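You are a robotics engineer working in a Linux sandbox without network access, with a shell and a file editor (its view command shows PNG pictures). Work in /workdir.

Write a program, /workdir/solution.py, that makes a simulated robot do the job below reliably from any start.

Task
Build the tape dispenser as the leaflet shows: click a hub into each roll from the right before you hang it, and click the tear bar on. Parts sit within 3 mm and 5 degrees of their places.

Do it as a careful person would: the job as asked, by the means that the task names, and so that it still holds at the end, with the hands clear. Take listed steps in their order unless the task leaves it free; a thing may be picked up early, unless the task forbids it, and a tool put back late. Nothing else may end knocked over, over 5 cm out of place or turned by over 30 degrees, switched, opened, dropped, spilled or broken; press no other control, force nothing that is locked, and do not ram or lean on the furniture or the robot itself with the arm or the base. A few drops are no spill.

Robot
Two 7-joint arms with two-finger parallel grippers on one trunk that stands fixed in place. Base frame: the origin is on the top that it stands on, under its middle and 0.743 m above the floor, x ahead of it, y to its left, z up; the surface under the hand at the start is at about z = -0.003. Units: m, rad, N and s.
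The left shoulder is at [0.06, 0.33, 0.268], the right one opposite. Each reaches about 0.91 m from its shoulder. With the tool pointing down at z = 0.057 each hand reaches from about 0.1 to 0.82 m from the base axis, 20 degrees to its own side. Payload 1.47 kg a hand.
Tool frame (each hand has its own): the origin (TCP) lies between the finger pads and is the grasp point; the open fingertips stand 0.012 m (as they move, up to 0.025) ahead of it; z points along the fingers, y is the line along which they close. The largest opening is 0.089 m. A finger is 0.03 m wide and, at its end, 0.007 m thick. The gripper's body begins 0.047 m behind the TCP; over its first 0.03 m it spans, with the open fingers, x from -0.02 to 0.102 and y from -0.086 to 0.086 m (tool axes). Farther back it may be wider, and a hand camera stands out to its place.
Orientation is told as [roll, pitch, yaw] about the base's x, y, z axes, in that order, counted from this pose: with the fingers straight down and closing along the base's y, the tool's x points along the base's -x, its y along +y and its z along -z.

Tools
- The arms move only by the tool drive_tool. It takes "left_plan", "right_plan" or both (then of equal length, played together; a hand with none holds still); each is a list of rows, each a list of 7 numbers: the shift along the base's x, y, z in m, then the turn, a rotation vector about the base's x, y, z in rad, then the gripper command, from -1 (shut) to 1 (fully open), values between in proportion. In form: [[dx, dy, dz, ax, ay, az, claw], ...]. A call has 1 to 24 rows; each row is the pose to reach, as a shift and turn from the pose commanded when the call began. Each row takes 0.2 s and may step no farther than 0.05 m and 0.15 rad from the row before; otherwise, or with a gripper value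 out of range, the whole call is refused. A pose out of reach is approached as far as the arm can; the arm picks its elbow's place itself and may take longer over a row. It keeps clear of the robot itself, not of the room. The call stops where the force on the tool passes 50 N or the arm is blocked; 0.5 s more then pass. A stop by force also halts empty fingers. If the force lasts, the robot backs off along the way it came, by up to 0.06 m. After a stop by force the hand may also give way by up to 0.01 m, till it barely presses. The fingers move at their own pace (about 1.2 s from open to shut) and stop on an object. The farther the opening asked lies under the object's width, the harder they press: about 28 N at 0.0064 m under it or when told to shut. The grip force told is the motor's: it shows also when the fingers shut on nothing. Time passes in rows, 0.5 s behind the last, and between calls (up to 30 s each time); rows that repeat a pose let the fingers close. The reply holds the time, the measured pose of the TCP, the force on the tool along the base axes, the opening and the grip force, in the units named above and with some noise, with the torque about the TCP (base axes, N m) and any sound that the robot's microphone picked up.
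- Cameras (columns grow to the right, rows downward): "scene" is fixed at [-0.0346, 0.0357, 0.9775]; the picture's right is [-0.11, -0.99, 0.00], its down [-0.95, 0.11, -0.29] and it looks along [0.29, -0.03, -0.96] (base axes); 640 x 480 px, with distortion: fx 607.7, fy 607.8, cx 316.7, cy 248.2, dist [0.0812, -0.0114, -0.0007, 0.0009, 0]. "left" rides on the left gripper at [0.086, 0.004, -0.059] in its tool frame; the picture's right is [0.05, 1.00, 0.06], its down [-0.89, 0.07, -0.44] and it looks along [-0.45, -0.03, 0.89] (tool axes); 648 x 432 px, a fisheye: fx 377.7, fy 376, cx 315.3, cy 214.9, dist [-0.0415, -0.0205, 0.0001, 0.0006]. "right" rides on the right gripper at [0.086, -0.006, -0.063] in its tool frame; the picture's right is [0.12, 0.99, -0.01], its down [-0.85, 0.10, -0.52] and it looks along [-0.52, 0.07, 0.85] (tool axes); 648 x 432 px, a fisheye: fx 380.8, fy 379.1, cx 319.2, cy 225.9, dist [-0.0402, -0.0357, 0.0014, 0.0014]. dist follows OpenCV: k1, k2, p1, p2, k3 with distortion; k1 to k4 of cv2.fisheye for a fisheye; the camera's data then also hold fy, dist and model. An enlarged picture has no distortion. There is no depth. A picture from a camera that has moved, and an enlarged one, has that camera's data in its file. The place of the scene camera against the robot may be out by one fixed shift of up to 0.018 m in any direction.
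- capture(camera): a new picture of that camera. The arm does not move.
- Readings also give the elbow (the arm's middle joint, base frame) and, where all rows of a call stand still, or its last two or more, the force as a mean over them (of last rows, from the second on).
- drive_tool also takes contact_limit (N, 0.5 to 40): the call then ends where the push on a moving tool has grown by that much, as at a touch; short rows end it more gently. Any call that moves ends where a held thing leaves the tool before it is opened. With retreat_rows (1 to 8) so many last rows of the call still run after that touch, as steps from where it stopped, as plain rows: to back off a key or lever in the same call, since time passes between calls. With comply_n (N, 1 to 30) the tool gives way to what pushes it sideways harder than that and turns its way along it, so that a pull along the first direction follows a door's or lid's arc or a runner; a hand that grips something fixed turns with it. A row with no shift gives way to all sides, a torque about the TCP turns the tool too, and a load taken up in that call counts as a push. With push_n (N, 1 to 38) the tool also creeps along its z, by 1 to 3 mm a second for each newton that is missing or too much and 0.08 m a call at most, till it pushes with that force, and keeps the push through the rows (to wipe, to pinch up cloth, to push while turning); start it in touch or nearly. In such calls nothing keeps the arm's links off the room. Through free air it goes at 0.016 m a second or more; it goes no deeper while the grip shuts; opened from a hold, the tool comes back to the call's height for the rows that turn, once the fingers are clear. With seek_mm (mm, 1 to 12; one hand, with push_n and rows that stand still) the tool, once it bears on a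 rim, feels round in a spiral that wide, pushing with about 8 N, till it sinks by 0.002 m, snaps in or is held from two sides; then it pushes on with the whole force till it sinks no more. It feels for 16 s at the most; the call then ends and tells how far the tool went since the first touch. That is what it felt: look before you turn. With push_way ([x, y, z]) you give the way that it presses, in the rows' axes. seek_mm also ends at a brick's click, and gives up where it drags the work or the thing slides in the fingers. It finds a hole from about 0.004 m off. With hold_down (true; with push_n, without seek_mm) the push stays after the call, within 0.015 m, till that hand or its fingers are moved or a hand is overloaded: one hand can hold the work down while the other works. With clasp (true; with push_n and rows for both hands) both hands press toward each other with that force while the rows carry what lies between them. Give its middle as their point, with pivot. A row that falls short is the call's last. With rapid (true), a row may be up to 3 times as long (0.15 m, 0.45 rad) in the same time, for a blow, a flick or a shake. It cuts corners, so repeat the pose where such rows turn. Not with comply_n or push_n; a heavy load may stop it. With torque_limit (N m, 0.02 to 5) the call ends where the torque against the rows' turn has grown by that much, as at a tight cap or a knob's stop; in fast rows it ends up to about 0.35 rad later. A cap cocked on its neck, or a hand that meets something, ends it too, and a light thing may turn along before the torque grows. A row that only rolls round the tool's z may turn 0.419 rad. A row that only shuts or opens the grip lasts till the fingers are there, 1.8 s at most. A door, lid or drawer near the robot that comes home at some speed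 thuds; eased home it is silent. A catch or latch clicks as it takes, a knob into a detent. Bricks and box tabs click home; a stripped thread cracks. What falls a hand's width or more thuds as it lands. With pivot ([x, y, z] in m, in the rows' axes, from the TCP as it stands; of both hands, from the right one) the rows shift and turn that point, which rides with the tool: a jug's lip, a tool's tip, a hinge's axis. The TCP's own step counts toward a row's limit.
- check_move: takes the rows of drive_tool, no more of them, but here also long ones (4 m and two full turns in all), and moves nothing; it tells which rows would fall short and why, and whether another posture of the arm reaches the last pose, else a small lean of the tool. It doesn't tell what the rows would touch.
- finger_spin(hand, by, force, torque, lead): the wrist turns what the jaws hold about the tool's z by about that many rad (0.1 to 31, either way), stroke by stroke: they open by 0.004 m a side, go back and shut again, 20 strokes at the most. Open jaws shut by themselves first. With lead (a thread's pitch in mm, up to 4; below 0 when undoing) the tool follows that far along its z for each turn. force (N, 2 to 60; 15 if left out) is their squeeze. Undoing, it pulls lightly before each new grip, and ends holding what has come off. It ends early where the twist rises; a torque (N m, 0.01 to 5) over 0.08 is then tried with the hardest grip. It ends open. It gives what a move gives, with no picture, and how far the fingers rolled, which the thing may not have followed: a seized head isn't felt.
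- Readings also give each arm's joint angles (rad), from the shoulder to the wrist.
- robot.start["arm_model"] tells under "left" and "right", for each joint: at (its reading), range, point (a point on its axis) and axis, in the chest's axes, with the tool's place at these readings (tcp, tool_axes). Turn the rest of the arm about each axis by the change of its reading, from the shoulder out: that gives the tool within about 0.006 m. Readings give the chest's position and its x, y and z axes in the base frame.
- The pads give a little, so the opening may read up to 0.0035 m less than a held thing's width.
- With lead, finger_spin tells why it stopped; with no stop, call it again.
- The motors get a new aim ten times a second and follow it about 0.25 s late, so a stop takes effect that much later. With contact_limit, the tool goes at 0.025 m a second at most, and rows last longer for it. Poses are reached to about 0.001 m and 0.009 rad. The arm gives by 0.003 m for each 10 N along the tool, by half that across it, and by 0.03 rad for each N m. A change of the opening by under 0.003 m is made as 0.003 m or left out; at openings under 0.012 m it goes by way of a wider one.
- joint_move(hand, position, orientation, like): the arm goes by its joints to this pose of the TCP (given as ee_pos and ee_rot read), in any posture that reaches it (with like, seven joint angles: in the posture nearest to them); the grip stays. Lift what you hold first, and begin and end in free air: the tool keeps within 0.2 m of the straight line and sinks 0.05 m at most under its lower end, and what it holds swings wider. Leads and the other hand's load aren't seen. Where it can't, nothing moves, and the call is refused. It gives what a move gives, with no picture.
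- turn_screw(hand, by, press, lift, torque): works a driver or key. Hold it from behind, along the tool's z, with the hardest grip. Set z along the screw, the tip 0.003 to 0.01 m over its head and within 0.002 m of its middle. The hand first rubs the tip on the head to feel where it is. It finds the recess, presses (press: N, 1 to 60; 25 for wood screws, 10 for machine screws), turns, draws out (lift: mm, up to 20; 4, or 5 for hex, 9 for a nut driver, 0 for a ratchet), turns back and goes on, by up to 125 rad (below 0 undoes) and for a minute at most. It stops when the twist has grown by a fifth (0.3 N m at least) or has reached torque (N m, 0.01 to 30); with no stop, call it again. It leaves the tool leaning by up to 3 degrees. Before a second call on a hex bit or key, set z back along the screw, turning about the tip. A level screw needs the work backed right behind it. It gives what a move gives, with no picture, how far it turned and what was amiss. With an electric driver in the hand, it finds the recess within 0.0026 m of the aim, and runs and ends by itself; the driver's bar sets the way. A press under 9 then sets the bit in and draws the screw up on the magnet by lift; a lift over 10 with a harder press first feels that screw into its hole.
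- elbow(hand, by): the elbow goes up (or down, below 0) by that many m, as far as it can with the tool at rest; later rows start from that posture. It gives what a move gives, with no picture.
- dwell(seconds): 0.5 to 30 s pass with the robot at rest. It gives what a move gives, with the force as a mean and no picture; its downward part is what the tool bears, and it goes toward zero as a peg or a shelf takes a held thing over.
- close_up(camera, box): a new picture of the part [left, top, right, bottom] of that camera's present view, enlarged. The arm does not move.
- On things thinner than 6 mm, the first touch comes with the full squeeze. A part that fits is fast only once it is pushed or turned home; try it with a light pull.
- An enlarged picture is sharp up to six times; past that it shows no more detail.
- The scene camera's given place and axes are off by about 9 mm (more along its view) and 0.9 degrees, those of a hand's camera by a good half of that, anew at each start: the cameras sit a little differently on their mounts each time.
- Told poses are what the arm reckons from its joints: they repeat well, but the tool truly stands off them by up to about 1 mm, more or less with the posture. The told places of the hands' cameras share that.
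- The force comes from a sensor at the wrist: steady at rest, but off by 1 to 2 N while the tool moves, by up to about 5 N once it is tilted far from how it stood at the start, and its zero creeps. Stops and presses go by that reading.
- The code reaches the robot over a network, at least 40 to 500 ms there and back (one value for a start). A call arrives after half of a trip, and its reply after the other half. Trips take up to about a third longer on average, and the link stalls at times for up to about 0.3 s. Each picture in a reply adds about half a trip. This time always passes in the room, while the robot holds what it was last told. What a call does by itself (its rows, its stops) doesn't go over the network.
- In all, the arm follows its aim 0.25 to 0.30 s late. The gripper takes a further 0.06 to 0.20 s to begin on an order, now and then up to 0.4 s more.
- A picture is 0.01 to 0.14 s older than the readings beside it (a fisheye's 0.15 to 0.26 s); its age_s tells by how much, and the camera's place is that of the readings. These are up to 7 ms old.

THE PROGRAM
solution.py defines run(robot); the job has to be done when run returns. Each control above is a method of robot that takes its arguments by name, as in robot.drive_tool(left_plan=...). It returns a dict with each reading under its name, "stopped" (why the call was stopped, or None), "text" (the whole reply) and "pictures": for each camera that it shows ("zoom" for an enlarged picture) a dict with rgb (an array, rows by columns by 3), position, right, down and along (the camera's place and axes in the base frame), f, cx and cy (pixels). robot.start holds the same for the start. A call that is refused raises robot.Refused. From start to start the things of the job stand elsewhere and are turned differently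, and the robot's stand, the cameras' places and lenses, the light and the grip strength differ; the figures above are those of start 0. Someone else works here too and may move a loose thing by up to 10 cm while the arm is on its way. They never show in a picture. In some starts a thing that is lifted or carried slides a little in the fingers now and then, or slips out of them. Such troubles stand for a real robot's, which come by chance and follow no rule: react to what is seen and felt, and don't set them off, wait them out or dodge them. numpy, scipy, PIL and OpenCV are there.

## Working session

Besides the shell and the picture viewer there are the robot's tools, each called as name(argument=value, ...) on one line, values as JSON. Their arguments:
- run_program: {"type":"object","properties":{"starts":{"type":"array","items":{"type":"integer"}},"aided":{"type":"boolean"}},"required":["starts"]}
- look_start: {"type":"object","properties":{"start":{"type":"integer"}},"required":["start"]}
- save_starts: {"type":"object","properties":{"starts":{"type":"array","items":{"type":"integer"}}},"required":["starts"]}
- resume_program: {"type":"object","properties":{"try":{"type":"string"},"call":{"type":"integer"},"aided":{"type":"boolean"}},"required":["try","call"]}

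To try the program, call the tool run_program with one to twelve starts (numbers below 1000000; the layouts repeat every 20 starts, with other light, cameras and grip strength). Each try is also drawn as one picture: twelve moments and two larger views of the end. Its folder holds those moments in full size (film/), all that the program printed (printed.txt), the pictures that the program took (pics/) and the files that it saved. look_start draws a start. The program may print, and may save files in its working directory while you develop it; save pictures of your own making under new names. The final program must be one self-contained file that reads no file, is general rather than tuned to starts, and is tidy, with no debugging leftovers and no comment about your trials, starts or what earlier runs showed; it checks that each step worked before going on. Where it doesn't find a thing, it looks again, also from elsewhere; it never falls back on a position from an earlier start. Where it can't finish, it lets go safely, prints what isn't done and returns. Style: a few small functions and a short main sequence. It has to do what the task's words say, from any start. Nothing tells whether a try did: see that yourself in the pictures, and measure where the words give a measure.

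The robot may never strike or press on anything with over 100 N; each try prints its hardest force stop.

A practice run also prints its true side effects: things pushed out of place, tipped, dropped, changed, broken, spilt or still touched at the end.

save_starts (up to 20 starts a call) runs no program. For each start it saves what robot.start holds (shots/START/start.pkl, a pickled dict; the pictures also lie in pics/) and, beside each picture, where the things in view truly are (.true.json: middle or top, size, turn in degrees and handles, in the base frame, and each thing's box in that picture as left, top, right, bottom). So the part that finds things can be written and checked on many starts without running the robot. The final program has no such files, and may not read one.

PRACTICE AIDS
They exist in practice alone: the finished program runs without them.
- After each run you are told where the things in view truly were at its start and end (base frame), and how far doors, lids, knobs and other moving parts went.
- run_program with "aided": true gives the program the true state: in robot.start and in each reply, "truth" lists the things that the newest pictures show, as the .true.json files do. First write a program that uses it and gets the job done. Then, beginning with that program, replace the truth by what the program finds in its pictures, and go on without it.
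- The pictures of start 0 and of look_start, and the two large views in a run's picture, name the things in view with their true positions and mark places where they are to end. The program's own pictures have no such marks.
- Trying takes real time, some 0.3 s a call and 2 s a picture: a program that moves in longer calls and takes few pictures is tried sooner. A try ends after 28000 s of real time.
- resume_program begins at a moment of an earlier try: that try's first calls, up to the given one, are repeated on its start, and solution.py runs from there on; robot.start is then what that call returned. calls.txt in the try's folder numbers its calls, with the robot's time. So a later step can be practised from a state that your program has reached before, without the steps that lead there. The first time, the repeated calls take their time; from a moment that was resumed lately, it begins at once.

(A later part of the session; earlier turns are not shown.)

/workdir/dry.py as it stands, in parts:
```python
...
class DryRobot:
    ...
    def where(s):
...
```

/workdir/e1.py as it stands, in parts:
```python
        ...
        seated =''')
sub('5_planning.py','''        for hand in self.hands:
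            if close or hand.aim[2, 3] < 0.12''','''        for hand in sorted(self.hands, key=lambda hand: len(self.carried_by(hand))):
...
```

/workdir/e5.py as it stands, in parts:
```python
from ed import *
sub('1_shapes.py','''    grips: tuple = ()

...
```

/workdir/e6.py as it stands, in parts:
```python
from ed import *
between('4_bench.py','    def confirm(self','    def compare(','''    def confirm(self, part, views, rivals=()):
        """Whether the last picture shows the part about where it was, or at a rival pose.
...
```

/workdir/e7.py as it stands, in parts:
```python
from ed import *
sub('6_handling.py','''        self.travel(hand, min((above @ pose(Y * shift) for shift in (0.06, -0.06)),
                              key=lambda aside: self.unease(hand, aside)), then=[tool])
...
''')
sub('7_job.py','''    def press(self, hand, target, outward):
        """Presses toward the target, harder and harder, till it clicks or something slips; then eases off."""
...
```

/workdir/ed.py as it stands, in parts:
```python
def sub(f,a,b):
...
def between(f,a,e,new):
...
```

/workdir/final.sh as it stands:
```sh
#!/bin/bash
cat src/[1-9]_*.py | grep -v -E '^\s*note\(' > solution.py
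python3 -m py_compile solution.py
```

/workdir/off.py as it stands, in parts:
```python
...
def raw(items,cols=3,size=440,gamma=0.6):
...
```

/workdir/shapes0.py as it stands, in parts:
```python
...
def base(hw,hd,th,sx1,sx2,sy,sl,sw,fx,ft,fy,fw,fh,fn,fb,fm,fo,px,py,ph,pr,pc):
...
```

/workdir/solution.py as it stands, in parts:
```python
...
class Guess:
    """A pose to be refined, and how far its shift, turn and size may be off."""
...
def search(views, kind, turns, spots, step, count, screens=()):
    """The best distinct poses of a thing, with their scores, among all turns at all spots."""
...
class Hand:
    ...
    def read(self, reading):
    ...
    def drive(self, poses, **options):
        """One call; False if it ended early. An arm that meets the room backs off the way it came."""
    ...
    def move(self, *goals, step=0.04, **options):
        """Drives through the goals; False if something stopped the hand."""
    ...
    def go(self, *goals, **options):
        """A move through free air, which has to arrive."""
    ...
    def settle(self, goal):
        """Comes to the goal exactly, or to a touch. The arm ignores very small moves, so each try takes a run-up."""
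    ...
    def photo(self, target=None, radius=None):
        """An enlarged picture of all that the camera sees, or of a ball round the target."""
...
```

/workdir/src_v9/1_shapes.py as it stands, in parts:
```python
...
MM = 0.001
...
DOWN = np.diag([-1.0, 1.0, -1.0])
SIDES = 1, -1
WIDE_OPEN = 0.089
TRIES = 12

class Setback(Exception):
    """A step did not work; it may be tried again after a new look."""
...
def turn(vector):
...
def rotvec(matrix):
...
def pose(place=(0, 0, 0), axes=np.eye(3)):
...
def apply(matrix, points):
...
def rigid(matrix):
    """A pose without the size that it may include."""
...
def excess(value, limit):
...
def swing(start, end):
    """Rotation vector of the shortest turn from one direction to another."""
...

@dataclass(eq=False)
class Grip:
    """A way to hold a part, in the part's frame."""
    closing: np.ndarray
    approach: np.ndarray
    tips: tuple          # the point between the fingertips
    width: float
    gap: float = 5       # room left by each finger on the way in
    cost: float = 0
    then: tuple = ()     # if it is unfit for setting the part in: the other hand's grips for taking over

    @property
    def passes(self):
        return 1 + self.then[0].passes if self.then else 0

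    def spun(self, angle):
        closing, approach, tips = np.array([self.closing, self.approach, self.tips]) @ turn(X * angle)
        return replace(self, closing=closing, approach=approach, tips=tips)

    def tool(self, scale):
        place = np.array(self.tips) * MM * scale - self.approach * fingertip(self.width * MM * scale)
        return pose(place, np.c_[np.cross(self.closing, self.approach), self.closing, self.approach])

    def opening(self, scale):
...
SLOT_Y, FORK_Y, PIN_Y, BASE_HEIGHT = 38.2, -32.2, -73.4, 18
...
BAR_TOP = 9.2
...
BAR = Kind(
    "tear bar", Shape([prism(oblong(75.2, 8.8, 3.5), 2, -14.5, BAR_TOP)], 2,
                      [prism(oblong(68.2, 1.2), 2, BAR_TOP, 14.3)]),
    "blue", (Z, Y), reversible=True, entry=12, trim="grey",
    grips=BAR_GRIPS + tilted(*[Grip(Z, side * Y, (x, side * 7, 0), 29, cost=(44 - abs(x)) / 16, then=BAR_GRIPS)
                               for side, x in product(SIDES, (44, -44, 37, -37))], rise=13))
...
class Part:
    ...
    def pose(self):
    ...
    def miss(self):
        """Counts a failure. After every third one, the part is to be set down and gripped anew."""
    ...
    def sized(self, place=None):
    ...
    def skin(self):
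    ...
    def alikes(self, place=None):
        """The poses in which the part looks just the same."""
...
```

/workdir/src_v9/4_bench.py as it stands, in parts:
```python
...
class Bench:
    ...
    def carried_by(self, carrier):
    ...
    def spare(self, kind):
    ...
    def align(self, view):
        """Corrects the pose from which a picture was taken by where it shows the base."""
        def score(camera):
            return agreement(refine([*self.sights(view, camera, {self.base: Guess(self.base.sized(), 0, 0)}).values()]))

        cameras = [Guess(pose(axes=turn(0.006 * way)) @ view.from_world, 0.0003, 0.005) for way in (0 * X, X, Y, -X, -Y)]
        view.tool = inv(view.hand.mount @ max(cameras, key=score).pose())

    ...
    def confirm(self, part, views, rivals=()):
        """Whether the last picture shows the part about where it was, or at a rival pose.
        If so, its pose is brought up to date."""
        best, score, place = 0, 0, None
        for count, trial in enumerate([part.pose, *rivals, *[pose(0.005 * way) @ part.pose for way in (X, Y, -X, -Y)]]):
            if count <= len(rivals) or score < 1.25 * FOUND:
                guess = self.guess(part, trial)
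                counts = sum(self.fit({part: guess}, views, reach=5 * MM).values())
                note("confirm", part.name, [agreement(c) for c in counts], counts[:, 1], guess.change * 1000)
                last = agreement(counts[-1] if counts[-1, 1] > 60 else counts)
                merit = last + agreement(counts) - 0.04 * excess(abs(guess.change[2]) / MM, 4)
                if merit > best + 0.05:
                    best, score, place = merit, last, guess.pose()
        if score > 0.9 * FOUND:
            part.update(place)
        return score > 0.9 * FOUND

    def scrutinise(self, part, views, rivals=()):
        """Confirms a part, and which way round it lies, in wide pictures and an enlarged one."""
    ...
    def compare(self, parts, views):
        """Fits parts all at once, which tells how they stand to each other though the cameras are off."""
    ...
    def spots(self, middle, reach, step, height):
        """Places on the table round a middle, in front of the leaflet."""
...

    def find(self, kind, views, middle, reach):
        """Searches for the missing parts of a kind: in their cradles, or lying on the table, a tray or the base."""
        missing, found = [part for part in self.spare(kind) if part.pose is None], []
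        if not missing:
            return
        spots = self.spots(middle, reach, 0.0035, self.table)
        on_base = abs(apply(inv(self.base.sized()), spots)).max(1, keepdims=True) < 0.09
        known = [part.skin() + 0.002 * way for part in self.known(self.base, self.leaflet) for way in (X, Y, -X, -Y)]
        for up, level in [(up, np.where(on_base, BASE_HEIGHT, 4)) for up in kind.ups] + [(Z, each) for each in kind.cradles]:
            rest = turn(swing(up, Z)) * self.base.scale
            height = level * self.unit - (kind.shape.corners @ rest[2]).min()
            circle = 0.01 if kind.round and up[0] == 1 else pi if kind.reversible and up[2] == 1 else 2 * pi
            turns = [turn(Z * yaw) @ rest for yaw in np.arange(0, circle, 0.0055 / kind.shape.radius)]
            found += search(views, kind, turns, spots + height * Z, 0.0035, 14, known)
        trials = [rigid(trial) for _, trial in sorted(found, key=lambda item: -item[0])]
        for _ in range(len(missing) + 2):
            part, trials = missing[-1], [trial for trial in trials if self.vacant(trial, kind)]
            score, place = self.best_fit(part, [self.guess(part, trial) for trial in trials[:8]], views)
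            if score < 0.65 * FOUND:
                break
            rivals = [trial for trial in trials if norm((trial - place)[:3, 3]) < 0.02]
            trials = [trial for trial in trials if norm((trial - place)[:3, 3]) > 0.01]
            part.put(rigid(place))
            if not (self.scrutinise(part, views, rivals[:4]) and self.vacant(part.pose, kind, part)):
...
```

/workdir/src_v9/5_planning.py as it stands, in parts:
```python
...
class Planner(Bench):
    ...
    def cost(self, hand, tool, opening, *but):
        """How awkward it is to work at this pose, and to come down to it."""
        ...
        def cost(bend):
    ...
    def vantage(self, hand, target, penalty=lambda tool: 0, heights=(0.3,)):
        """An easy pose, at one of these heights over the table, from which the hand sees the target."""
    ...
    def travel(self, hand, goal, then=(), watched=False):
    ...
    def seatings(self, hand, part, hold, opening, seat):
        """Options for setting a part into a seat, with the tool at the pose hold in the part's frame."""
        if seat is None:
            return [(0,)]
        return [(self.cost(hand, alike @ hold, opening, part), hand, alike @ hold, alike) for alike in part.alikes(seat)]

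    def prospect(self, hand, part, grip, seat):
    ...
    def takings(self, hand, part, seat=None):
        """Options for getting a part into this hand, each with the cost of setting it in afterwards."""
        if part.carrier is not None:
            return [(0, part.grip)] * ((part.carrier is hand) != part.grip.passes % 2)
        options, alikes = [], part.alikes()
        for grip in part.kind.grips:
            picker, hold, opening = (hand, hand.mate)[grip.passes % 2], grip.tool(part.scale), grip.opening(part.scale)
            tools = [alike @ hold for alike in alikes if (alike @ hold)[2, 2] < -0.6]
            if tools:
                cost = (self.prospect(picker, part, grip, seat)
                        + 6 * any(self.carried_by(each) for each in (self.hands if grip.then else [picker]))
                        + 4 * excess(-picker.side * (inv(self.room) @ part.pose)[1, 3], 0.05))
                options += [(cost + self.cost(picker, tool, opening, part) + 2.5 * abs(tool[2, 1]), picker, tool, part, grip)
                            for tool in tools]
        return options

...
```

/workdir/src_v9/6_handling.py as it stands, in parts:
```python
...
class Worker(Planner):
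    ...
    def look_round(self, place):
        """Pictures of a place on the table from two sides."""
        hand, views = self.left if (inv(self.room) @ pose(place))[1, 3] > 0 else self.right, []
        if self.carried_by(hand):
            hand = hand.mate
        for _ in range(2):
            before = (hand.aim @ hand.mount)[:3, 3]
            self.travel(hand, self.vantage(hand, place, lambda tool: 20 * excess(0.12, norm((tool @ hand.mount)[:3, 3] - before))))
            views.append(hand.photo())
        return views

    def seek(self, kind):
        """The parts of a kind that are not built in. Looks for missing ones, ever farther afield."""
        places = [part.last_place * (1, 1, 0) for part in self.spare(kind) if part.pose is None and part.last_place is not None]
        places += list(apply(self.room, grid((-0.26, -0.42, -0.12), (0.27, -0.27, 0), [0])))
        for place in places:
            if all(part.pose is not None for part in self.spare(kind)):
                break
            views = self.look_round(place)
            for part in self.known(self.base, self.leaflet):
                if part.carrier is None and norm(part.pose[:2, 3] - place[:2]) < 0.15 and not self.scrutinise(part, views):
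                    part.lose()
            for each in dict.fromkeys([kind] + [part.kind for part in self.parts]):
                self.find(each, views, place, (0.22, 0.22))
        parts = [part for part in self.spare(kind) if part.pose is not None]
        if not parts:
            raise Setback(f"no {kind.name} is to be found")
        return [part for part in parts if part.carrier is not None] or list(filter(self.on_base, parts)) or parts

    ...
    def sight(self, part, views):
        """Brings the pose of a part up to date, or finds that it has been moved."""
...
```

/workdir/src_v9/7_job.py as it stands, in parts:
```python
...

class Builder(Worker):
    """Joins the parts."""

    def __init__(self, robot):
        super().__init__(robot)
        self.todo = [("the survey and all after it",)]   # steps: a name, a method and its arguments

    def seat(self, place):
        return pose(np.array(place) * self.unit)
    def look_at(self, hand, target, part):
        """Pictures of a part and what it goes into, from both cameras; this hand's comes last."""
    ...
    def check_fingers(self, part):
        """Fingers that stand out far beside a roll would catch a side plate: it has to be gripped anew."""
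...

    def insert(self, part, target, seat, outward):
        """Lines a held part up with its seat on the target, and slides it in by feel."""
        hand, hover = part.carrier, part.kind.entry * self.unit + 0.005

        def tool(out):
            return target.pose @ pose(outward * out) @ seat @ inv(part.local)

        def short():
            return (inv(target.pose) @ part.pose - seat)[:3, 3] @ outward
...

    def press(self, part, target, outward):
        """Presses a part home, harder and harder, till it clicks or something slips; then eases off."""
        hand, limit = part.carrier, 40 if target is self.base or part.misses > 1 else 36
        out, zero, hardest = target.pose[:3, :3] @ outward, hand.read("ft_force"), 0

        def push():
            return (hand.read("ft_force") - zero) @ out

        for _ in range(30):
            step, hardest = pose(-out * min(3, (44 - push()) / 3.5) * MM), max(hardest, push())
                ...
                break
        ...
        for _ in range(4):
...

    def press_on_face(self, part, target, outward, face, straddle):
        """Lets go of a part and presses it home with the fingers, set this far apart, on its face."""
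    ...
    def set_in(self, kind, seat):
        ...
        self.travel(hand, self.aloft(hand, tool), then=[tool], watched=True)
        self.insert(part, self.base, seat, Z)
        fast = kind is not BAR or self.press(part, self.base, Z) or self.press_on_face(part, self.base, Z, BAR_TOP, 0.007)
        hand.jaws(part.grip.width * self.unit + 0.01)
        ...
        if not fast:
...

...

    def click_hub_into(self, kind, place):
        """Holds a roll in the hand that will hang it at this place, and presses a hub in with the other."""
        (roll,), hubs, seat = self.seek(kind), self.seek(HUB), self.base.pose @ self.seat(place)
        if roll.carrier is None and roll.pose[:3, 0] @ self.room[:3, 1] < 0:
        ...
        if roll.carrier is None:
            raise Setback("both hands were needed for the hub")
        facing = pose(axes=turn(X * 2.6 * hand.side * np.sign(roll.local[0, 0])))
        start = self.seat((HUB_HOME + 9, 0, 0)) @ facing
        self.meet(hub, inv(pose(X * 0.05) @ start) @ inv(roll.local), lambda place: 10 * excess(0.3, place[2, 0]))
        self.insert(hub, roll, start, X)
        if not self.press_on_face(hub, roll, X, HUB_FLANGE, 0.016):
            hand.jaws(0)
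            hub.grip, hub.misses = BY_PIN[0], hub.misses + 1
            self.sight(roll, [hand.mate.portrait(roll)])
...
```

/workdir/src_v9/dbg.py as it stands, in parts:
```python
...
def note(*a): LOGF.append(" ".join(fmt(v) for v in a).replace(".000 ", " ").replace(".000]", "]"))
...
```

```bash
cd /workdir; python3 - <<'E'
from ed import *
sub('4_bench.py','''        cameras = [Guess(pose(axes=turn(0.006 * way)) @ view.from_world, 0.0003, 0.005) for way in (0 * X, X, Y, -X, -Y)]''',
'''        cameras = [Guess(pose(axes=turn(0.006 * way)) @ view.from_world, 0.0003, 0.005) for way in (0 * X, *AROUND)]''')
s=open('src/4_bench.py').read().replace('for way in (X, Y, -X, -Y)','for way in AROUND'); open('src/4_bench.py','w').write(s)
sub('1_shapes.py','SIDES = 1, -1\n','SIDES = 1, -1\nAROUND = X, Y, -X, -Y\n')
between('4_bench.py','''    def find(self, kind, views, middle, reach):''','''        for _ in range(len(missing) + 2):''','''    def candidates(self, kind, views, spots):
        """Likely poses of a part, the best first: in its cradle, or lying on the table, a tray or the base."""
        floor = np.where(abs(apply(inv(self.base.sized()), spots)).max(1, keepdims=True) < 0.09, BASE_HEIGHT, 4)
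        known = [part.skin() + 0.002 * way for part in self.known(self.base, self.leaflet) for way in AROUND]
        found = []
        for up, level in [(up, floor) for up in kind.ups] + [(Z, cradle) for cradle in kind.cradles]:
            rest = turn(swing(up, Z)) * self.base.scale
            height = level * self.unit - (kind.shape.corners @ rest[2]).min()
            circle = 0.01 if kind.round and up[0] == 1 else pi if kind.reversible and up[2] == 1 else 2 * pi
            turns = [turn(Z * yaw) @ rest for yaw in np.arange(0, circle, 0.0055 / kind.shape.radius)]
            found += search(views, kind, turns, spots + height * Z, 0.0035, 14, known)
        return [rigid(trial) for _, trial in sorted(found, key=lambda item: -item[0])]

    def find(self, kind, views, middle, reach):
        """Searches round a middle for the missing parts of a kind."""
        missing = [part for part in self.spare(kind) if part.pose is None]
        if not missing:
            return
        trials = self.candidates(kind, views, self.spots(middle, reach, 0.0035, self.table))
''')
sub('5_planning.py','''        return [(self.cost(hand, alike @ hold, opening, part), hand, alike @ hold, alike) for alike in part.alikes(seat)]''',
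'''        return [(self.cost(hand, alike @ hold, opening, part), hand, alike @ hold, alike)
                for alike in part.alikes(seat)]''')
sub('5_planning.py','''2.5 * abs(tool[2, 1]), picker, tool, part, grip)
                            for tool in tools]''','''2.5 * abs(tool[2, 1]),
                             picker, tool, part, grip) for tool in tools]''')
between('6_handling.py','''        hand, views = self.left if (inv(self.room)''','''    def seek(self, kind)''','''        def sameness(tool):
            return 20 * excess(0.12, norm(((tool - hand.aim) @ hand.mount)[:3, 3]))

        hand, views = self.left if (inv(self.room) @ pose(place))[1, 3] > 0 else self.right, []
        if self.carried_by(hand):
            hand = hand.mate
        for _ in range(2):
            self.travel(hand, self.vantage(hand, place, sameness))
            views.append(hand.photo())
        return views

''')
sub('6_handling.py','''        places = [part.last_place * (1, 1, 0) for part in self.spare(kind) if part.pose is None and part.last_place is not None]''',
'''        places = [part.last_place * (1, 1, 0) for part in self.spare(kind)
                  if part.pose is None and part.last_place is not None]''')
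sub('6_handling.py','''                if part.carrier is None and norm(part.pose[:2, 3] - place[:2]) < 0.15 and not self.scrutinise(part, views):''',
'''                near = norm(part.pose[:2, 3] - place[:2]) < 0.15
                if near and part.carrier is None and not self.scrutinise(part, views):''')
sub('7_job.py','''        fast = kind is not BAR or self.press(part, self.base, Z) or self.press_on_face(part, self.base, Z, BAR_TOP, 0.007)''',
'''        fast = (kind is not BAR or self.press(part, self.base, Z)
                or self.press_on_face(part, self.base, Z, BAR_TOP, 0.007))''')
between('7_job.py','''    def insert(self, part, target, seat, outward):''','''    def press(self, part''','''    def line_up(self, joint):
        """Brings a held part in front of its seat, looking and correcting till it is in line."""
        part, target, hand, out = joint.part, joint.target, joint.part.carrier, joint.hover + 0.01
        for _ in range(4):
            views = self.look_at(hand, target, part)
            self.sight(target, views)
            if target is self.base:
                self.align(views[0])
            self.sight(part, views)
            self.compare([target, part], views)
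            self.check_fingers(part)
            off = inv(hand.pose) @ joint.tool(out)
            note("off", off[:3, 3] * 1000, rotvec(off[:3, :3]))
            if norm(off[:3, 3]) < 0.003 and norm(rotvec(off[:3, :3])) < 0.05:
                break
            hand.go(joint.tool(max(joint.gap, out)), step=0.02)
            hand.go(joint.tool(out), step=0.005, contact_limit=8)

    def insert(self, joint):
        """Lines a held part up with its seat, and slides it in by feel."""
        part, hand = joint.part, joint.part.carrier
        self.line_up(joint)
        hand.snapped = False
        hand.settle(joint.tool(joint.hover))
        hand.move(joint.tool(-0.002), step=0.002, contact_limit=8)
        note("SHORT", part.name, (inv(joint.target.pose) @ part.pose - joint.seat)[:3, 3] * 1000)
        inward = joint.target.pose[:3, :3] @ -joint.outward
        for feeling in ({}, {"seek_mm": 3.5}):
            if joint.gap > part.kind.guided * MM:
                hand.drive([hand.aim] * 4, push_n=10, push_way=inward.tolist(), **feeling)
                hand.aim = hand.pose
                note("SOUGHT", part.name, (inv(joint.target.pose) @ part.pose - joint.seat)[:3, 3] * 1000, feeling)
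        if joint.gap > part.kind.guided * MM:
            hand.move(joint.tool(joint.hover + 0.01), step=0.005)
            part.miss()
            raise Setback(f"the {part.name} does not go into its place")

''')
sub('7_job.py','''class Builder(Worker):''','''@dataclass
class Joint:
    """A held part and its seat. The seat and the way out of it are given in the target's frame."""
    part: Part
    target: Part
    seat: np.ndarray
    outward: np.ndarray

    @property
    def hover(self):
        """How far from its seat the part is just clear of the target."""
        return self.part.kind.entry * self.part.scale * MM + 0.005

    @property
    def gap(self):
        """How far from its seat the part is now."""
        return (inv(self.target.pose) @ self.part.pose - self.seat)[:3, 3] @ self.outward

    def tool(self, gap):
        return self.target.pose @ pose(self.outward * gap) @ self.seat @ inv(self.part.local)


class Builder(Worker):''')
sub('7_job.py','self.insert(part, self.base, seat, Z)','self.insert(Joint(part, self.base, seat, Z))')
sub('7_job.py','self.insert(hub, roll, start, X)','self.insert(Joint(hub, roll, start, X))')
sub('7_job.py','''    def click_hub_into(self, kind, place):
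        """Holds a roll in the hand that will hang it at this place, and presses a hub in with the other."""
''','''    def take_roll_and_hub(self, kind, place):
        """Gets a roll into the hand that will hang it at this place, and a hub into the other."""
''')
sub('7_job.py','''            raise Setback("both hands were needed for the hub")
''','''            raise Setback("both hands were needed for the hub")
        return roll, hub

    def click_hub_into(self, kind, place):
        """Presses a hub into a roll. If it does not click, it is drawn out again and the roll's other face is next."""
        roll, hub = self.take_roll_and_hub(kind, place)
        hand = hub.carrier
''')
E
./final.sh; awk 'length>120{print FNR": "length": "$0}' solution.py; python3 dry.py "[0]" "[2,9]" | cut -c1-200; grep -n -i -E "trial|start[0-9 ]|run |earlier|debug" solution.py | grep -E '"""|#'; grep -n -E "open\(|pickle|print" solution.py; md5sum solution.py
```

```text
2/0 rows 1663 28s Lrol80 Rhub43 Lrol80 Rhub43 
9/0 rows 2095 53s Lrol25 Rrol80 Lhub43 Lrol25 Rrol80 Lhub43  yellow roll=5.7  yellow roll=6.4
1127:        """The best of the options (cost, hand, pose, ...), counting the way there and earlier tries."""
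1684:                print(f"Setback: {setback}.")
1714:        print("The tape dispenser is built.")
1716:        print("Not done:", ", ".join(step[0] for step in builder.todo))
64c6da027ae5155434ee69b2cb29ea99  solution.py
```

run_program(starts=[402,403,406,407,408,409,412,413,414,419])

```text
start 402: the program ran to its end; ended at 784 s after 400 calls; force stops 0; side effects: none; picture: runs/047_start402/film.png
truly, at the start (base frame, m): tape dispenser base middle [0.31, -0.039, 0.024], turned 101.0 degrees; side plate middle [0.4, 0.265, 0.043], turned 89.0 degrees; side plate middle [0.399, 0.215, 0.043], turned 89.0 degrees; side plate middle [0.402, 0.184, 0.043], turned 100.0 degrees; side plate middle [0.403, 0.133, 0.043], turned 74.0 degrees; guide roller middle [0.308, 0.192, 0.022], turned -1.0 degrees; silver reflective tape roll middle [0.361, -0.255, 0.046], turned 174.0 degrees; yellow reflective tape roll middle [0.245, -0.243, 0.046], turned 174.0 degrees; tear bar middle [0.257, 0.159, 0.015], turned 82.0 degrees; tape hub middle [0.348, -0.36, 0.033], turned 174.0 degrees; tape hub middle [0.233, -0.347, 0.033], turned 174.0 degrees; tape dispenser leaflet middle [0.56, -0.086, 0.132], turned -93.0 degrees; reflective tape tray middle [0.296, -0.304, 0.018], turned -96.0 degrees; dispenser parts tray middle [0.333, 0.191, 0.013], turned -91.0 degrees
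truly, at the end (base frame, m): tape dispenser base middle [0.31, -0.039, 0.024], turned 101.0 degrees; side plate middle [0.285, -0.11, 0.044], turned 101.0 degrees; side plate middle [0.269, -0.025, 0.044], turned 101.0 degrees; side plate middle [0.261, 0.016, 0.044], turned 101.0 degrees; side plate middle [0.277, -0.068, 0.044], turned 101.0 degrees; guide roller middle [0.342, -0.032, 0.04], turned -169.0 degrees; silver reflective tape roll middle [0.281, -0.092, 0.068], turned -169.0 degrees; yellow reflective tape roll middle [0.266, -0.007, 0.068], turned -169.0 degrees; tear bar middle [0.382, -0.025, 0.032], turned -79.0 degrees; tape hub middle [0.281, -0.09, 0.068], turned 11.0 degrees; tape hub middle [0.265, -0.005, 0.068], turned 11.0 degrees; reflective tape tray middle [0.296, -0.303, 0.018], turned -96.0 degrees; dispenser parts tray middle [0.333, 0.191, 0.013], turned -91.0 degrees; tape dispenser leaflet middle [0.56, -0.086, 0.132], turned -93.0 degrees; small orange t-shirt middle [0.331, 0.529, 0.035], its own corners (two of the hem, then the upper outer ends) [[0.248, 0.52, 0.006], [0.317, 0.533, 0.005], [0.369, 0.422, 0.004], [0.28, 0.607, 0.004]], the middle of its top edge [0.406, 0.497, 0.008], 20% lying open; ironing tub middle [0.415, 0.511, 0.037], turned -94.0 degrees
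The tape dispenser is built.

start 403: the program ran to its end; ended at 854 s after 425 calls; force stops 0; side effects: none; picture: runs/047_start403/film.png
truly, at the start (base frame, m): tape dispenser base middle [0.252, 0.049, 0.015], turned -84.0 degrees; side plate middle [0.498, 0.304, 0.033], turned 71.0 degrees; side plate middle [0.479, 0.281, 0.033], turned 59.0 degrees; side plate middle [0.468, 0.215, 0.033], turned 71.0 degrees; side plate middle [0.453, 0.171, 0.033], turned 71.0 degrees; guide roller middle [0.395, 0.265, 0.013], turned 161.0 degrees; silver reflective tape roll middle [0.334, -0.187, 0.036], turned 173.0 degrees; yellow reflective tape roll middle [0.226, -0.174, 0.036], turned 172.0 degrees; tear bar middle [0.347, 0.292, 0.012], turned 83.0 degrees; tape hub middle [0.322, -0.285, 0.023], turned 173.0 degrees; tape hub middle [0.213, -0.271, 0.023], turned 173.0 degrees; dispenser parts tray middle [0.418, 0.257, 0.005], turned -109.0 degrees; tape dispenser leaflet middle [0.603, 0.008, 0.125], turned -104.0 degrees; reflective tape tray middle [0.273, -0.231, 0.009], turned -97.0 degrees
truly, at the end (base frame, m): tape dispenser base middle [0.252, 0.049, 0.015], turned -84.0 degrees; side plate middle [0.29, 0.033, 0.034], turned -84.0 degrees; side plate middle [0.286, 0.073, 0.034], turned -84.0 degrees; side plate middle [0.282, 0.113, 0.034], turned 96.0 degrees; side plate middle [0.294, -0.007, 0.034], turned 96.0 degrees; guide roller middle [0.223, 0.046, 0.03], turned 6.0 degrees; silver reflective tape roll middle [0.284, 0.094, 0.056], turned 5.0 degrees; yellow reflective tape roll middle [0.292, 0.015, 0.056], turned -174.0 degrees; tear bar middle [0.184, 0.042, 0.023], turned 96.0 degrees;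 tape hub middle [0.285, 0.092, 0.056], turned -174.0 degrees; tape hub middle [0.292, 0.012, 0.056], turned 6.0 degrees; reflective tape tray middle [0.273, -0.231, 0.009], turned -97.0 degrees; dispenser parts tray middle [0.418, 0.257, 0.005], turned -109.0 degrees; tape dispenser leaflet middle [0.603, 0.008, 0.125], turned -104.0 degrees; small orange t-shirt middle [0.457, 0.578, 0.028], its own corners (two of the hem, then the upper outer ends) [[0.373, 0.585, -0.001], [0.444, 0.585, -0.002], [0.474, 0.466, -0.003], [0.42, 0.664, -0.003]], the middle of its top edge [0.524, 0.533, 0.001], 20% lying open
Setback: the hub does not click in from this side.
The tape dispenser is built.

start 406: the program ran to its end; ended at 949 s after 433 calls; force stops 0; side effects: none; picture: runs/047_start406/film.png
truly, at the start (base frame, m): tape dispenser base middle [0.313, 0.081, 0.019], turned -175.0 degrees; side plate middle [0.327, 0.424, 0.037], turned -88.0 degrees; side plate middle [0.328, 0.377, 0.037], turned 91.0 degrees; side plate middle [0.324, 0.35, 0.037], turned 96.0 degrees; side plate middle [0.331, 0.265, 0.037], turned 93.0 degrees; guide roller middle [0.243, 0.353, 0.017], turned 1.0 degrees; silver reflective tape roll middle [0.343, -0.107, 0.039], turned 7.0 degrees; yellow reflective tape roll middle [0.235, -0.12, 0.039], turned 7.0 degrees; tear bar middle [0.192, 0.347, 0.015], turned 103.0 degrees; tape hub middle [0.356, -0.204, 0.027], turned -173.0 degrees; tape hub middle [0.248, -0.218, 0.027], turned -173.0 degrees; tape dispenser leaflet middle [0.546, 0.12, 0.129], turned -88.0 degrees; dispenser parts tray middle [0.267, 0.353, 0.008], turned -89.0 degrees; small orange t-shirt middle [0.4, 0.658, 0.032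], its own corners (two of the hem, then the upper outer ends) [[0.37, 0.647, 0.002], [0.397, 0.64, 0.002], [0.467, 0.575, 0.002], [0.382, 0.757, 0.002]], the middle of its top edge [0.441, 0.688, 0.003], 20% lying open; ironing tub middle [0.311, 0.656, 0.038], turned -88.0 degrees; small orange t-shirt middle [0.227, 0.665, 0.032], its own corners (two of the hem, then the upper outer ends) [[0.145, 0.647, 0.003], [0.212, 0.667, 0.002], [0.276, 0.562, 0.002], [0.167, 0.736, 0.002]], the middle of its top edge [0.304, 0.641, 0.006], 20% lying open
truly, at the end (base frame, m): tape dispenser base middle [0.313, 0.081, 0.019], turned -175.0 degrees; side plate middle [0.257, 0.041, 0.038], turned 4.0 degrees; side plate middle [0.337, 0.048, 0.038], turned -175.0 degrees; side plate middle [0.296, 0.044, 0.038], turned 5.0 degrees; side plate middle [0.376, 0.051, 0.038], turned 5.0 degrees; guide roller middle [0.311, 0.111, 0.034], turned -85.0 degrees; silver reflective tape roll middle [0.359, 0.05, 0.06], turned -86.0 degrees; yellow reflective tape roll middle [0.279, 0.043, 0.06], turned 95.0 degrees; tear bar middle [0.307, 0.149, 0.027], turned 5.0 degrees; tape hub middle [0.357, 0.05, 0.06], turned -85.0 degrees; tape hub middle [0.277, 0.043, 0.06], turned -85.0 degrees; dispenser parts tray middle [0.267, 0.353, 0.008], turned -89.0 degrees; reflective tape tray middle [0.296, -0.165, 0.013], turned -83.0 degrees; tape dispenser leaflet middle [0.546, 0.12, 0.129], turned -88.0 degrees; ironing tub middle [0.311, 0.656, 0.038], turned -88.0 degrees; small orange t-shirt middle [0.227, 0.665, 0.032], its own corners (two of the hem, then the upper outer ends) [[0.145, 0.647, 0.003], [0.212, 0.667, 0.002], [0.276, 0.562, 0.002], [0.167, 0.736, 0.002]], the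 middle of its top edge [0.304, 0.641, 0.006], 20% lying open
The tape dispenser is built.

start 407: the program ran to its end; ended at 2284 s after 1009 calls; force stops 0; side effects: none; picture: runs/047_start407/film.png
truly, at the start (base frame, m): tape dispenser base middle [0.271, -0.007, 0.021], turned 148.0 degrees; side plate middle [0.462, 0.283, 0.041], turned 78.0 degrees; side plate middle [0.45, 0.255, 0.041], turned 65.0 degrees; side plate middle [0.441, 0.182, 0.041], turned 78.0 degrees; side plate middle [0.429, 0.16, 0.041], turned 75.0 degrees; guide roller middle [0.356, 0.226, 0.019], turned 168.0 degrees; silver reflective tape roll middle [0.354, -0.219, 0.043], turned -5.0 degrees; yellow reflective tape roll middle [0.235, -0.209, 0.043], turned -5.0 degrees; tear bar middle [0.294, 0.211, 0.011], turned -113.0 degrees; tape hub middle [0.345, -0.327, 0.03], turned -5.0 degrees; tape hub middle [0.227, -0.317, 0.03], turned 175.0 degrees; tape dispenser leaflet middle [0.574, -0.063, 0.129], turned -100.0 degrees; reflective tape tray middle [0.29, -0.27, 0.014], turned -95.0 degrees; dispenser parts tray middle [0.381, 0.221, 0.009], turned -102.0 degrees
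truly, at the end (base frame, m): tape dispenser base middle [0.271, -0.007, 0.021], turned 148.0 degrees; side plate middle [0.232, -0.028, 0.042], turned 148.0 degrees; side plate middle [0.195, -0.005, 0.042], turned 148.0 degrees; side plate middle [0.27, -0.052, 0.042], turned 148.0 degrees; side plate middle [0.307, -0.075, 0.042], turned -32.0 degrees; guide roller middle [0.29, 0.021, 0.037], turned -122.0 degrees; silver reflective tape roll middle [0.29, -0.065, 0.066], turned -122.0 degrees; yellow reflective tape roll middle [0.179, 0.149, 0.037], turned 71.0 degrees; tear bar middle [0.311, 0.057, 0.029], turned 148.0 degrees; tape hub middle [0.288, -0.063, 0.066], turned 58.0 degrees; tape hub middle [0.591, -0.39, 0.014], turned 18.0 degrees; reflective tape tray middle [0.29, -0.27, 0.014], turned -95.0 degrees; tape dispenser leaflet middle [0.574, -0.063, 0.129], turned -100.0 degrees; dispenser parts tray middle [0.381, 0.221, 0.009], turned -102.0 degrees; small orange t-shirt middle [0.426, 0.556, 0.031], its own corners (two of the hem, then the upper outer ends) [[0.342, 0.558, 0.003], [0.412, 0.562, 0.002], [0.449, 0.445, 0.001], [0.385, 0.64, 0.001]], the middle of its top edge [0.496, 0.514, 0.005], 20% lying open; ironing tub middle [0.506, 0.527, 0.038], turned -102.0 degrees
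Setback: the yellow roll is not in the hand as it should be.
Setback: no hand gets there.
Setback: no hand gets there.
Setback: no hand gets there.
Setback: no yellow roll is to be found.
Setback: no hand gets there.
Setback: no hand gets there.
Setback: no hand gets there.
Setback: no hub is to be found.
Setback: no hub is to be found.
Setback: the hub is not where it was.
Setback: no hand gets there.
Not done: hub of the yellow roll, yellow roll

start 408: the program ran to its end; ended at 769 s after 386 calls; force stops 0; side effects: none; picture: runs/047_start408/film.png
truly, at the start (base frame, m): tape dispenser base middle [0.337, -0.045, 0.024], turned 114.0 degrees; side plate middle [0.446, 0.288, 0.046], turned 81.0 degrees; side plate middle [0.417, 0.215, 0.046], turned 91.0 degrees; side plate middle [0.43, 0.181, 0.046], turned 82.0 degrees; side plate middle [0.422, 0.128, 0.046], turned 81.0 degrees; guide roller middle [0.337, 0.223, 0.022], turned -9.0 degrees; silver reflective tape roll middle [0.371, -0.254, 0.048], turned 171.0 degrees; yellow reflective tape roll middle [0.247, -0.234, 0.048], turned 171.0 degrees; tear bar middle [0.282, 0.238, 0.021], turned -90.0 degrees; tape hub middle [0.352, -0.366, 0.034], turned 171.0 degrees; tape hub middle [0.228, -0.346, 0.034], turned 171.0 degrees; tape dispenser leaflet middle [0.58, -0.157, 0.131], turned -96.0 degrees; reflective tape tray middle [0.299, -0.303, 0.018], turned -99.0 degrees; dispenser parts tray middle [0.365, 0.219, 0.013], turned -99.0 degrees
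truly, at the end (base frame, m): tape dispenser base middle [0.337, -0.045, 0.024], turned 114.0 degrees; side plate middle [0.271, 0.0, 0.047], turned -66.0 degrees; side plate middle [0.309, -0.084, 0.047], turned 114.0 degrees; side plate middle [0.29, -0.041, 0.047], turned 114.0 degrees; side plate middle [0.328, -0.126, 0.047], turned 114.0 degrees; guide roller middle [0.369, -0.031, 0.042], turned -156.0 degrees; silver reflective tape roll middle [0.32, -0.107, 0.072], turned -156.0 degrees; yellow reflective tape roll middle [0.281, -0.022, 0.072], turned 25.0 degrees; tear bar middle [0.409, -0.013, 0.034], turned -66.0 degrees; tape hub middle [0.319, -0.105, 0.072], turned 25.0 degrees; tape hub middle [0.28, -0.02, 0.072], turned -155.0 degrees; reflective tape tray middle [0.299, -0.303, 0.018], turned -99.0 degrees; dispenser parts tray middle [0.365, 0.219, 0.013], turned -99.0 degrees; tape dispenser leaflet middle [0.58, -0.157, 0.131], turned -96.0 degrees; small orange t-shirt middle [0.379, 0.548, 0.034], its own corners (two of the hem, then the upper outer ends) [[0.295, 0.544, 0.005], [0.365, 0.553, 0.004], [0.41, 0.439, 0.004], [0.332, 0.629, 0.004]], the middle of its top edge [0.452, 0.511, 0.008], 20% lying open; ironing tub middle [0.461, 0.525, 0.04], turned -98.0 degrees
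The tape dispenser is built.

start 409: the program ran to its end; ended at 992 s after 470 calls; force stops 0; side effects: none; picture: runs/047_start409/film.png
truly, at the start (base frame, m): tape dispenser base middle [0.193, 0.109, 0.015], turned -149.0 degrees; side plate middle [0.493, 0.305, 0.034], turned 60.0 degrees; side plate middle [0.469, 0.241, 0.034], turned 61.0 degrees; side plate middle [0.444, 0.221, 0.034], turned 60.0 degrees; side plate middle [0.42, 0.179, 0.034], turned 60.0 degrees; guide roller middle [0.381, 0.286, 0.013], turned 150.0 degrees; silver reflective tape roll middle [0.227, -0.133, 0.036], turned -31.0 degrees; yellow reflective tape roll middle [0.13, -0.074, 0.036], turned -31.0 degrees; tear bar middle [0.339, 0.314, 0.011], turned -133.0 degrees; tape hub middle [0.175, -0.22, 0.023], turned -31.0 degrees; tape hub middle [0.079, -0.16, 0.023], turned -31.0 degrees; tape dispenser leaflet middle [0.532, -0.022, 0.124], turned -121.0 degrees; small orange t-shirt middle [0.545, 0.588, 0.027], its own corners (two of the hem, then the upper outer ends) [[0.466, 0.616, -0.002], [0.534, 0.598, -0.003], [0.532, 0.475, -0.004], [0.532, 0.68, -0.004]], the middle of its top edge [0.598, 0.526, 0.0], 20% lying open; reflective tape tray middle [0.151, -0.15, 0.009], turned -121.0 degrees; dispenser parts tray middle [0.402, 0.274, 0.004], turned -120.0 degrees
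truly, at the end (base frame, m): tape dispenser base middle [0.193, 0.109, 0.015], turned -149.0 degrees; side plate middle [0.195, 0.067, 0.035], turned -149.0 degrees; side plate middle [0.16, 0.046, 0.035], turned -149.0 degrees; side plate middle [0.231, 0.089, 0.035], turned 32.0 degrees; side plate middle [0.266, 0.11, 0.035], turned -149.0 degrees; guide roller middle [0.177, 0.135, 0.03], turned -59.0 degrees; silver reflective tape roll middle [0.251, 0.102, 0.057], turned 121.0 degrees; yellow reflective tape roll middle [0.18, 0.058, 0.057], turned 121.0 degrees; tear bar middle [0.156, 0.17, 0.023], turned 31.0 degrees; tape hub middle [0.178, 0.056, 0.057], turned 121.0 degrees; tape hub middle [0.249, 0.1, 0.057], turned -59.0 degrees; dispenser parts tray middle [0.402, 0.274, 0.004], turned -120.0 degrees; reflective tape tray middle [0.15, -0.149, 0.009], turned -121.0 degrees; tape dispenser leaflet middle [0.532, -0.022, 0.124], turned -121.0 degrees; small orange t-shirt middle [0.545, 0.588, 0.027], its own corners (two of the hem, then the upper outer ends) [[0.466, 0.616, -0.002], [0.534, 0.598, -0.003], [0.532, 0.475, -0.004], [0.532, 0.68, -0.004]], the middle of its top edge [0.598, 0.526, 0.0], 20% lying open
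The tape dispenser is built.

start 412: the program ran to its end; ended at 1012 s after 501 calls; force stops 0; side effects: none; picture: runs/047_start412/film.png
truly, at the start (base frame, m): tape dispenser base middle [0.372, -0.022, 0.019], turned 2.0 degrees; side plate middle [0.372, 0.319, 0.04], turned 99.0 degrees; side plate middle [0.38, 0.266, 0.04], turned 99.0 degrees; side plate middle [0.391, 0.232, 0.04], turned 104.0 degrees; side plate middle [0.4, 0.19, 0.04], turned 103.0 degrees; guide roller middle [0.302, 0.224, 0.013], turned -178.0 degrees; silver reflective tape roll middle [0.448, -0.204, 0.043], turned -171.0 degrees; yellow reflective tape roll middle [0.327, -0.224, 0.043], turned -172.0 degrees; tear bar middle [0.223, 0.228, 0.01], turned -70.0 degrees; tape hub middle [0.466, -0.315, 0.029], turned -171.0 degrees; tape hub middle [0.344, -0.335, 0.029], turned -171.0 degrees; dispenser parts tray middle [0.315, 0.23, 0.008], turned -81.0 degrees; tape dispenser leaflet middle [0.614, -0.014, 0.127], turned -81.0 degrees; reflective tape tray middle [0.396, -0.272, 0.013], turned -81.0 degrees
truly, at the end (base frame, m): tape dispenser base middle [0.372, -0.022, 0.019], turned 2.0 degrees; side plate middle [0.303, 0.016, 0.041], turned 2.0 degrees; side plate middle [0.348, 0.018, 0.041], turned -177.0 degrees; side plate middle [0.394, 0.019, 0.041], turned -178.0 degrees; side plate middle [0.439, 0.021, 0.041], turned 2.0 degrees; guide roller middle [0.375, -0.056, 0.036], turned 92.0 degrees; silver reflective tape roll middle [0.323, 0.016, 0.066], turned 91.0 degrees; yellow reflective tape roll middle [0.414, 0.02, 0.066], turned -88.0 degrees; tear bar middle [0.375, -0.099, 0.029], turned 2.0 degrees; tape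 hub middle [0.417, 0.02, 0.066], turned 92.0 degrees; tape hub middle [0.326, 0.016, 0.066], turned -88.0 degrees; dispenser parts tray middle [0.315, 0.23, 0.008], turned -81.0 degrees; reflective tape tray middle [0.396, -0.272, 0.013], turned -81.0 degrees; tape dispenser leaflet middle [0.614, -0.014, 0.127], turned -81.0 degrees
Setback: the right hand did not arrive: stopped in row 6 (right hand): the held thing left the tool; the commanded pose is now the measured one.
Setback: the right hand did not arrive: stopped in row 4 (right hand): the held thing left the tool; the commanded pose is now the measured one.
Setback: the hub does not click in from this side.
The tape dispenser is built.

start 413: the program ran to its end; ended at 853 s after 396 calls; force stops 0; side effects: none; picture: runs/047_start413/film.png
truly, at the start (base frame, m): tape dispenser base middle [0.335, -0.002, 0.023], turned -95.0 degrees; side plate middle [0.485, 0.307, 0.043], turned 69.0 degrees; side plate middle [0.47, 0.239, 0.043], turned 85.0 degrees; side plate middle [0.45, 0.214, 0.043], turned 69.0 degrees; side plate middle [0.432, 0.167, 0.043], turned 69.0 degrees; guide roller middle [0.374, 0.269, 0.021], turned 159.0 degrees; silver reflective tape roll middle [0.389, -0.207, 0.045], turned 168.0 degrees; yellow reflective tape roll middle [0.275, -0.184, 0.045], turned 168.0 degrees; tear bar middle [0.324, 0.293, 0.02], turned -104.0 degrees; tape hub middle [0.367, -0.31, 0.032], turned -12.0 degrees; tape hub middle [0.253, -0.286, 0.032], turned -12.0 degrees; tape dispenser leaflet middle [0.605, -0.067, 0.132], turned -102.0 degrees; reflective tape tray middle [0.32, -0.249, 0.017], turned -102.0 degrees; dispenser parts tray middle [0.398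, 0.26, 0.012], turned -111.0 degrees
truly, at the end (base frame, m): tape dispenser base middle [0.335, -0.002, 0.023], turned -95.0 degrees; side plate middle [0.368, -0.069, 0.044], turned 85.0 degrees; side plate middle [0.372, -0.027, 0.044], turned -95.0 degrees; side plate middle [0.375, 0.017, 0.044], turned -95.0 degrees; side plate middle [0.379, 0.058, 0.044], turned 85.0 degrees; guide roller middle [0.303, 0.001, 0.039], turned -5.0 degrees; silver reflective tape roll middle [0.378, 0.04, 0.067], turned -6.0 degrees; yellow reflective tape roll middle [0.37, -0.045, 0.067], turned -5.0 degrees; tear bar middle [0.263, 0.005, 0.032], turned 85.0 degrees; tape hub middle [0.378, 0.037, 0.067], turned 175.0 degrees; tape hub middle [0.37, -0.048, 0.067], turned -5.0 degrees; reflective tape tray middle [0.32, -0.249, 0.017], turned -102.0 degrees; dispenser parts tray middle [0.398, 0.26, 0.012], turned -111.0 degrees; tape dispenser leaflet middle [0.605, -0.067, 0.132], turned -102.0 degrees; small orange t-shirt middle [0.418, 0.583, 0.034], its own corners (two of the hem, then the upper outer ends) [[0.334, 0.581, 0.005], [0.404, 0.589, 0.004], [0.446, 0.473, 0.004], [0.372, 0.665, 0.004]], the middle of its top edge [0.489, 0.545, 0.008], 19% lying open; ironing tub middle [0.499, 0.559, 0.038], turned -99.0 degrees
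The tape dispenser is built.

start 414: the program ran to its end; ended at 841 s after 391 calls; force stops 0; side effects: none; picture: runs/047_start414/film.png
truly, at the start (base frame, m): tape dispenser base middle [0.35, -0.064, 0.019], turned -12.0 degrees; side plate middle [0.465, 0.241, 0.038], turned 96.0 degrees; side plate middle [0.448, 0.212, 0.038], turned 84.0 degrees; side plate middle [0.442, 0.164, 0.038], turned 84.0 degrees; side plate middle [0.424, 0.097, 0.038], turned 91.0 degrees; guide roller middle [0.366, 0.197, 0.013], turned 164.0 degrees; yellow reflective tape roll middle [0.24, -0.236, 0.04], turned -9.0 degrees; silver reflective tape roll middle [0.353, -0.255, 0.04], turned 171.0 degrees; tear bar middle [0.3, 0.204, 0.015], turned 84.0 degrees; tape hub middle [0.335, -0.355, 0.028], turned -10.0 degrees; tape hub middle [0.223, -0.336, 0.028], turned -9.0 degrees; tape dispenser leaflet middle [0.579, -0.118, 0.128], turned -100.0 degrees; reflective tape tray middle [0.288, -0.298, 0.013], turned -100.0 degrees; dispenser parts tray middle [0.382, 0.195, 0.008], turned -96.0 degrees
truly, at the end (base frame, m): tape dispenser base middle [0.35, -0.064, 0.019], turned -12.0 degrees; side plate middle [0.418, -0.041, 0.039], turned -11.0 degrees; side plate middle [0.378, -0.032, 0.039], turned -12.0 degrees; side plate middle [0.297, -0.015, 0.039], turned -12.0 degrees; side plate middle [0.337, -0.024, 0.039], turned -12.0 degrees; guide roller middle [0.343, -0.095, 0.034], turned 78.0 degrees; yellow reflective tape roll middle [0.315, -0.019, 0.062], turned -102.0 degrees; silver reflective tape roll middle [0.396, -0.036, 0.062], turned -102.0 degrees; tear bar middle [0.335, -0.133, 0.027], turned -12.0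 degrees; tape hub middle [0.318, -0.019, 0.062], turned -102.0 degrees; tape hub middle [0.398, -0.036, 0.062], turned -102.0 degrees; dispenser parts tray middle [0.382, 0.195, 0.008], turned -96.0 degrees; reflective tape tray middle [0.287, -0.298, 0.013], turned -100.0 degrees; tape dispenser leaflet middle [0.579, -0.118, 0.128], turned -100.0 degrees; ironing tub middle [0.503, 0.498, 0.036], turned -103.0 degrees; small orange t-shirt middle [0.423, 0.528, 0.031], its own corners (two of the hem, then the upper outer ends) [[0.339, 0.531, 0.002], [0.41, 0.534, 0.001], [0.445, 0.417, 0.001], [0.383, 0.613, 0.001]], the middle of its top edge [0.492, 0.485, 0.005], 20% lying open
The tape dispenser is built.

start 419: the program ran to its end; ended at 852 s after 405 calls; force stops 0; side effects: none; picture: runs/047_start419/film.png
truly, at the start (base frame, m): tape dispenser base middle [0.304, -0.016, 0.018], turned -115.0 degrees; side plate middle [0.5, 0.31, 0.039], turned 77.0 degrees; side plate middle [0.488, 0.274, 0.039], turned 79.0 degrees; side plate middle [0.478, 0.223, 0.039], turned 79.0 degrees; side plate middle [0.468, 0.172, 0.039], turned 79.0 degrees; guide roller middle [0.391, 0.267, 0.016], turned 169.0 degrees; silver reflective tape roll middle [0.372, -0.23, 0.041], turned -3.0 degrees; yellow reflective tape roll middle [0.252, -0.223, 0.041], turned -3.0 degrees; tear bar middle [0.34, 0.245, 0.009], turned -92.0 degrees; tape hub middle [0.367, -0.339, 0.028], turned 177.0 degrees; tape hub middle [0.247, -0.332, 0.028], turned 177.0 degrees; dispenser parts tray middle [0.417, 0.262, 0.007], turned -101.0 degrees; tape dispenser leaflet middle [0.604, -0.079, 0.126], turned -103.0 degrees; reflective tape tray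 middle [0.31, -0.284, 0.012], turned -93.0 degrees
truly, at the end (base frame, m): tape dispenser base middle [0.304, -0.016, 0.018], turned -115.0 degrees; side plate middle [0.311, -0.093, 0.04], turned -115.0 degrees; side plate middle [0.33, -0.054, 0.04], turned -115.0 degrees; side plate middle [0.369, 0.027, 0.04], turned -115.0 degrees; side plate middle [0.35, -0.013, 0.04], turned -115.0 degrees; guide roller middle [0.274, -0.002, 0.035], turned -25.0 degrees; silver reflective tape roll middle [0.361, 0.01, 0.064], turned 156.0 degrees; yellow reflective tape roll middle [0.322, -0.071, 0.064], turned 155.0 degrees; tear bar middle [0.236, 0.016, 0.027], turned 65.0 degrees; tape hub middle [0.321, -0.073, 0.064], turned 155.0 degrees; tape hub middle [0.36, 0.008, 0.064], turned 155.0 degrees; reflective tape tray middle [0.31, -0.284, 0.012], turned -93.0 degrees; dispenser parts tray middle [0.417, 0.262, 0.007], turned -101.0 degrees; tape dispenser leaflet middle [0.604, -0.079, 0.126], turned -103.0 degrees; small orange t-shirt middle [0.449, 0.555, 0.029], its own corners (two of the hem, then the upper outer ends) [[0.365, 0.557, 0.0], [0.435, 0.561, -0.001], [0.472, 0.444, -0.002], [0.408, 0.639, -0.002]], the middle of its top edge [0.518, 0.513, 0.002], 20% lying open; ironing tub middle [0.529, 0.526, 0.032], turned -102.0 degrees
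The tape dispenser is built.
```

```bash
cd /workdir; cp solution.py final_v10.py; cp -r src src_v10; sed -n '1,3p' runs/047_start407/calls.txt | cut -c1-200; ls runs/047_start407/pics/*zoom.png | wc -l; rm -f v/a.png; python3 - <<'E'
from off import *
raw([('047_start407',i) for i in range(78,102)],6,230)
E
```

```text
1 1.2 s drive_tool
2 3.1 s drive_tool
3 3.5 s close_up
398
```

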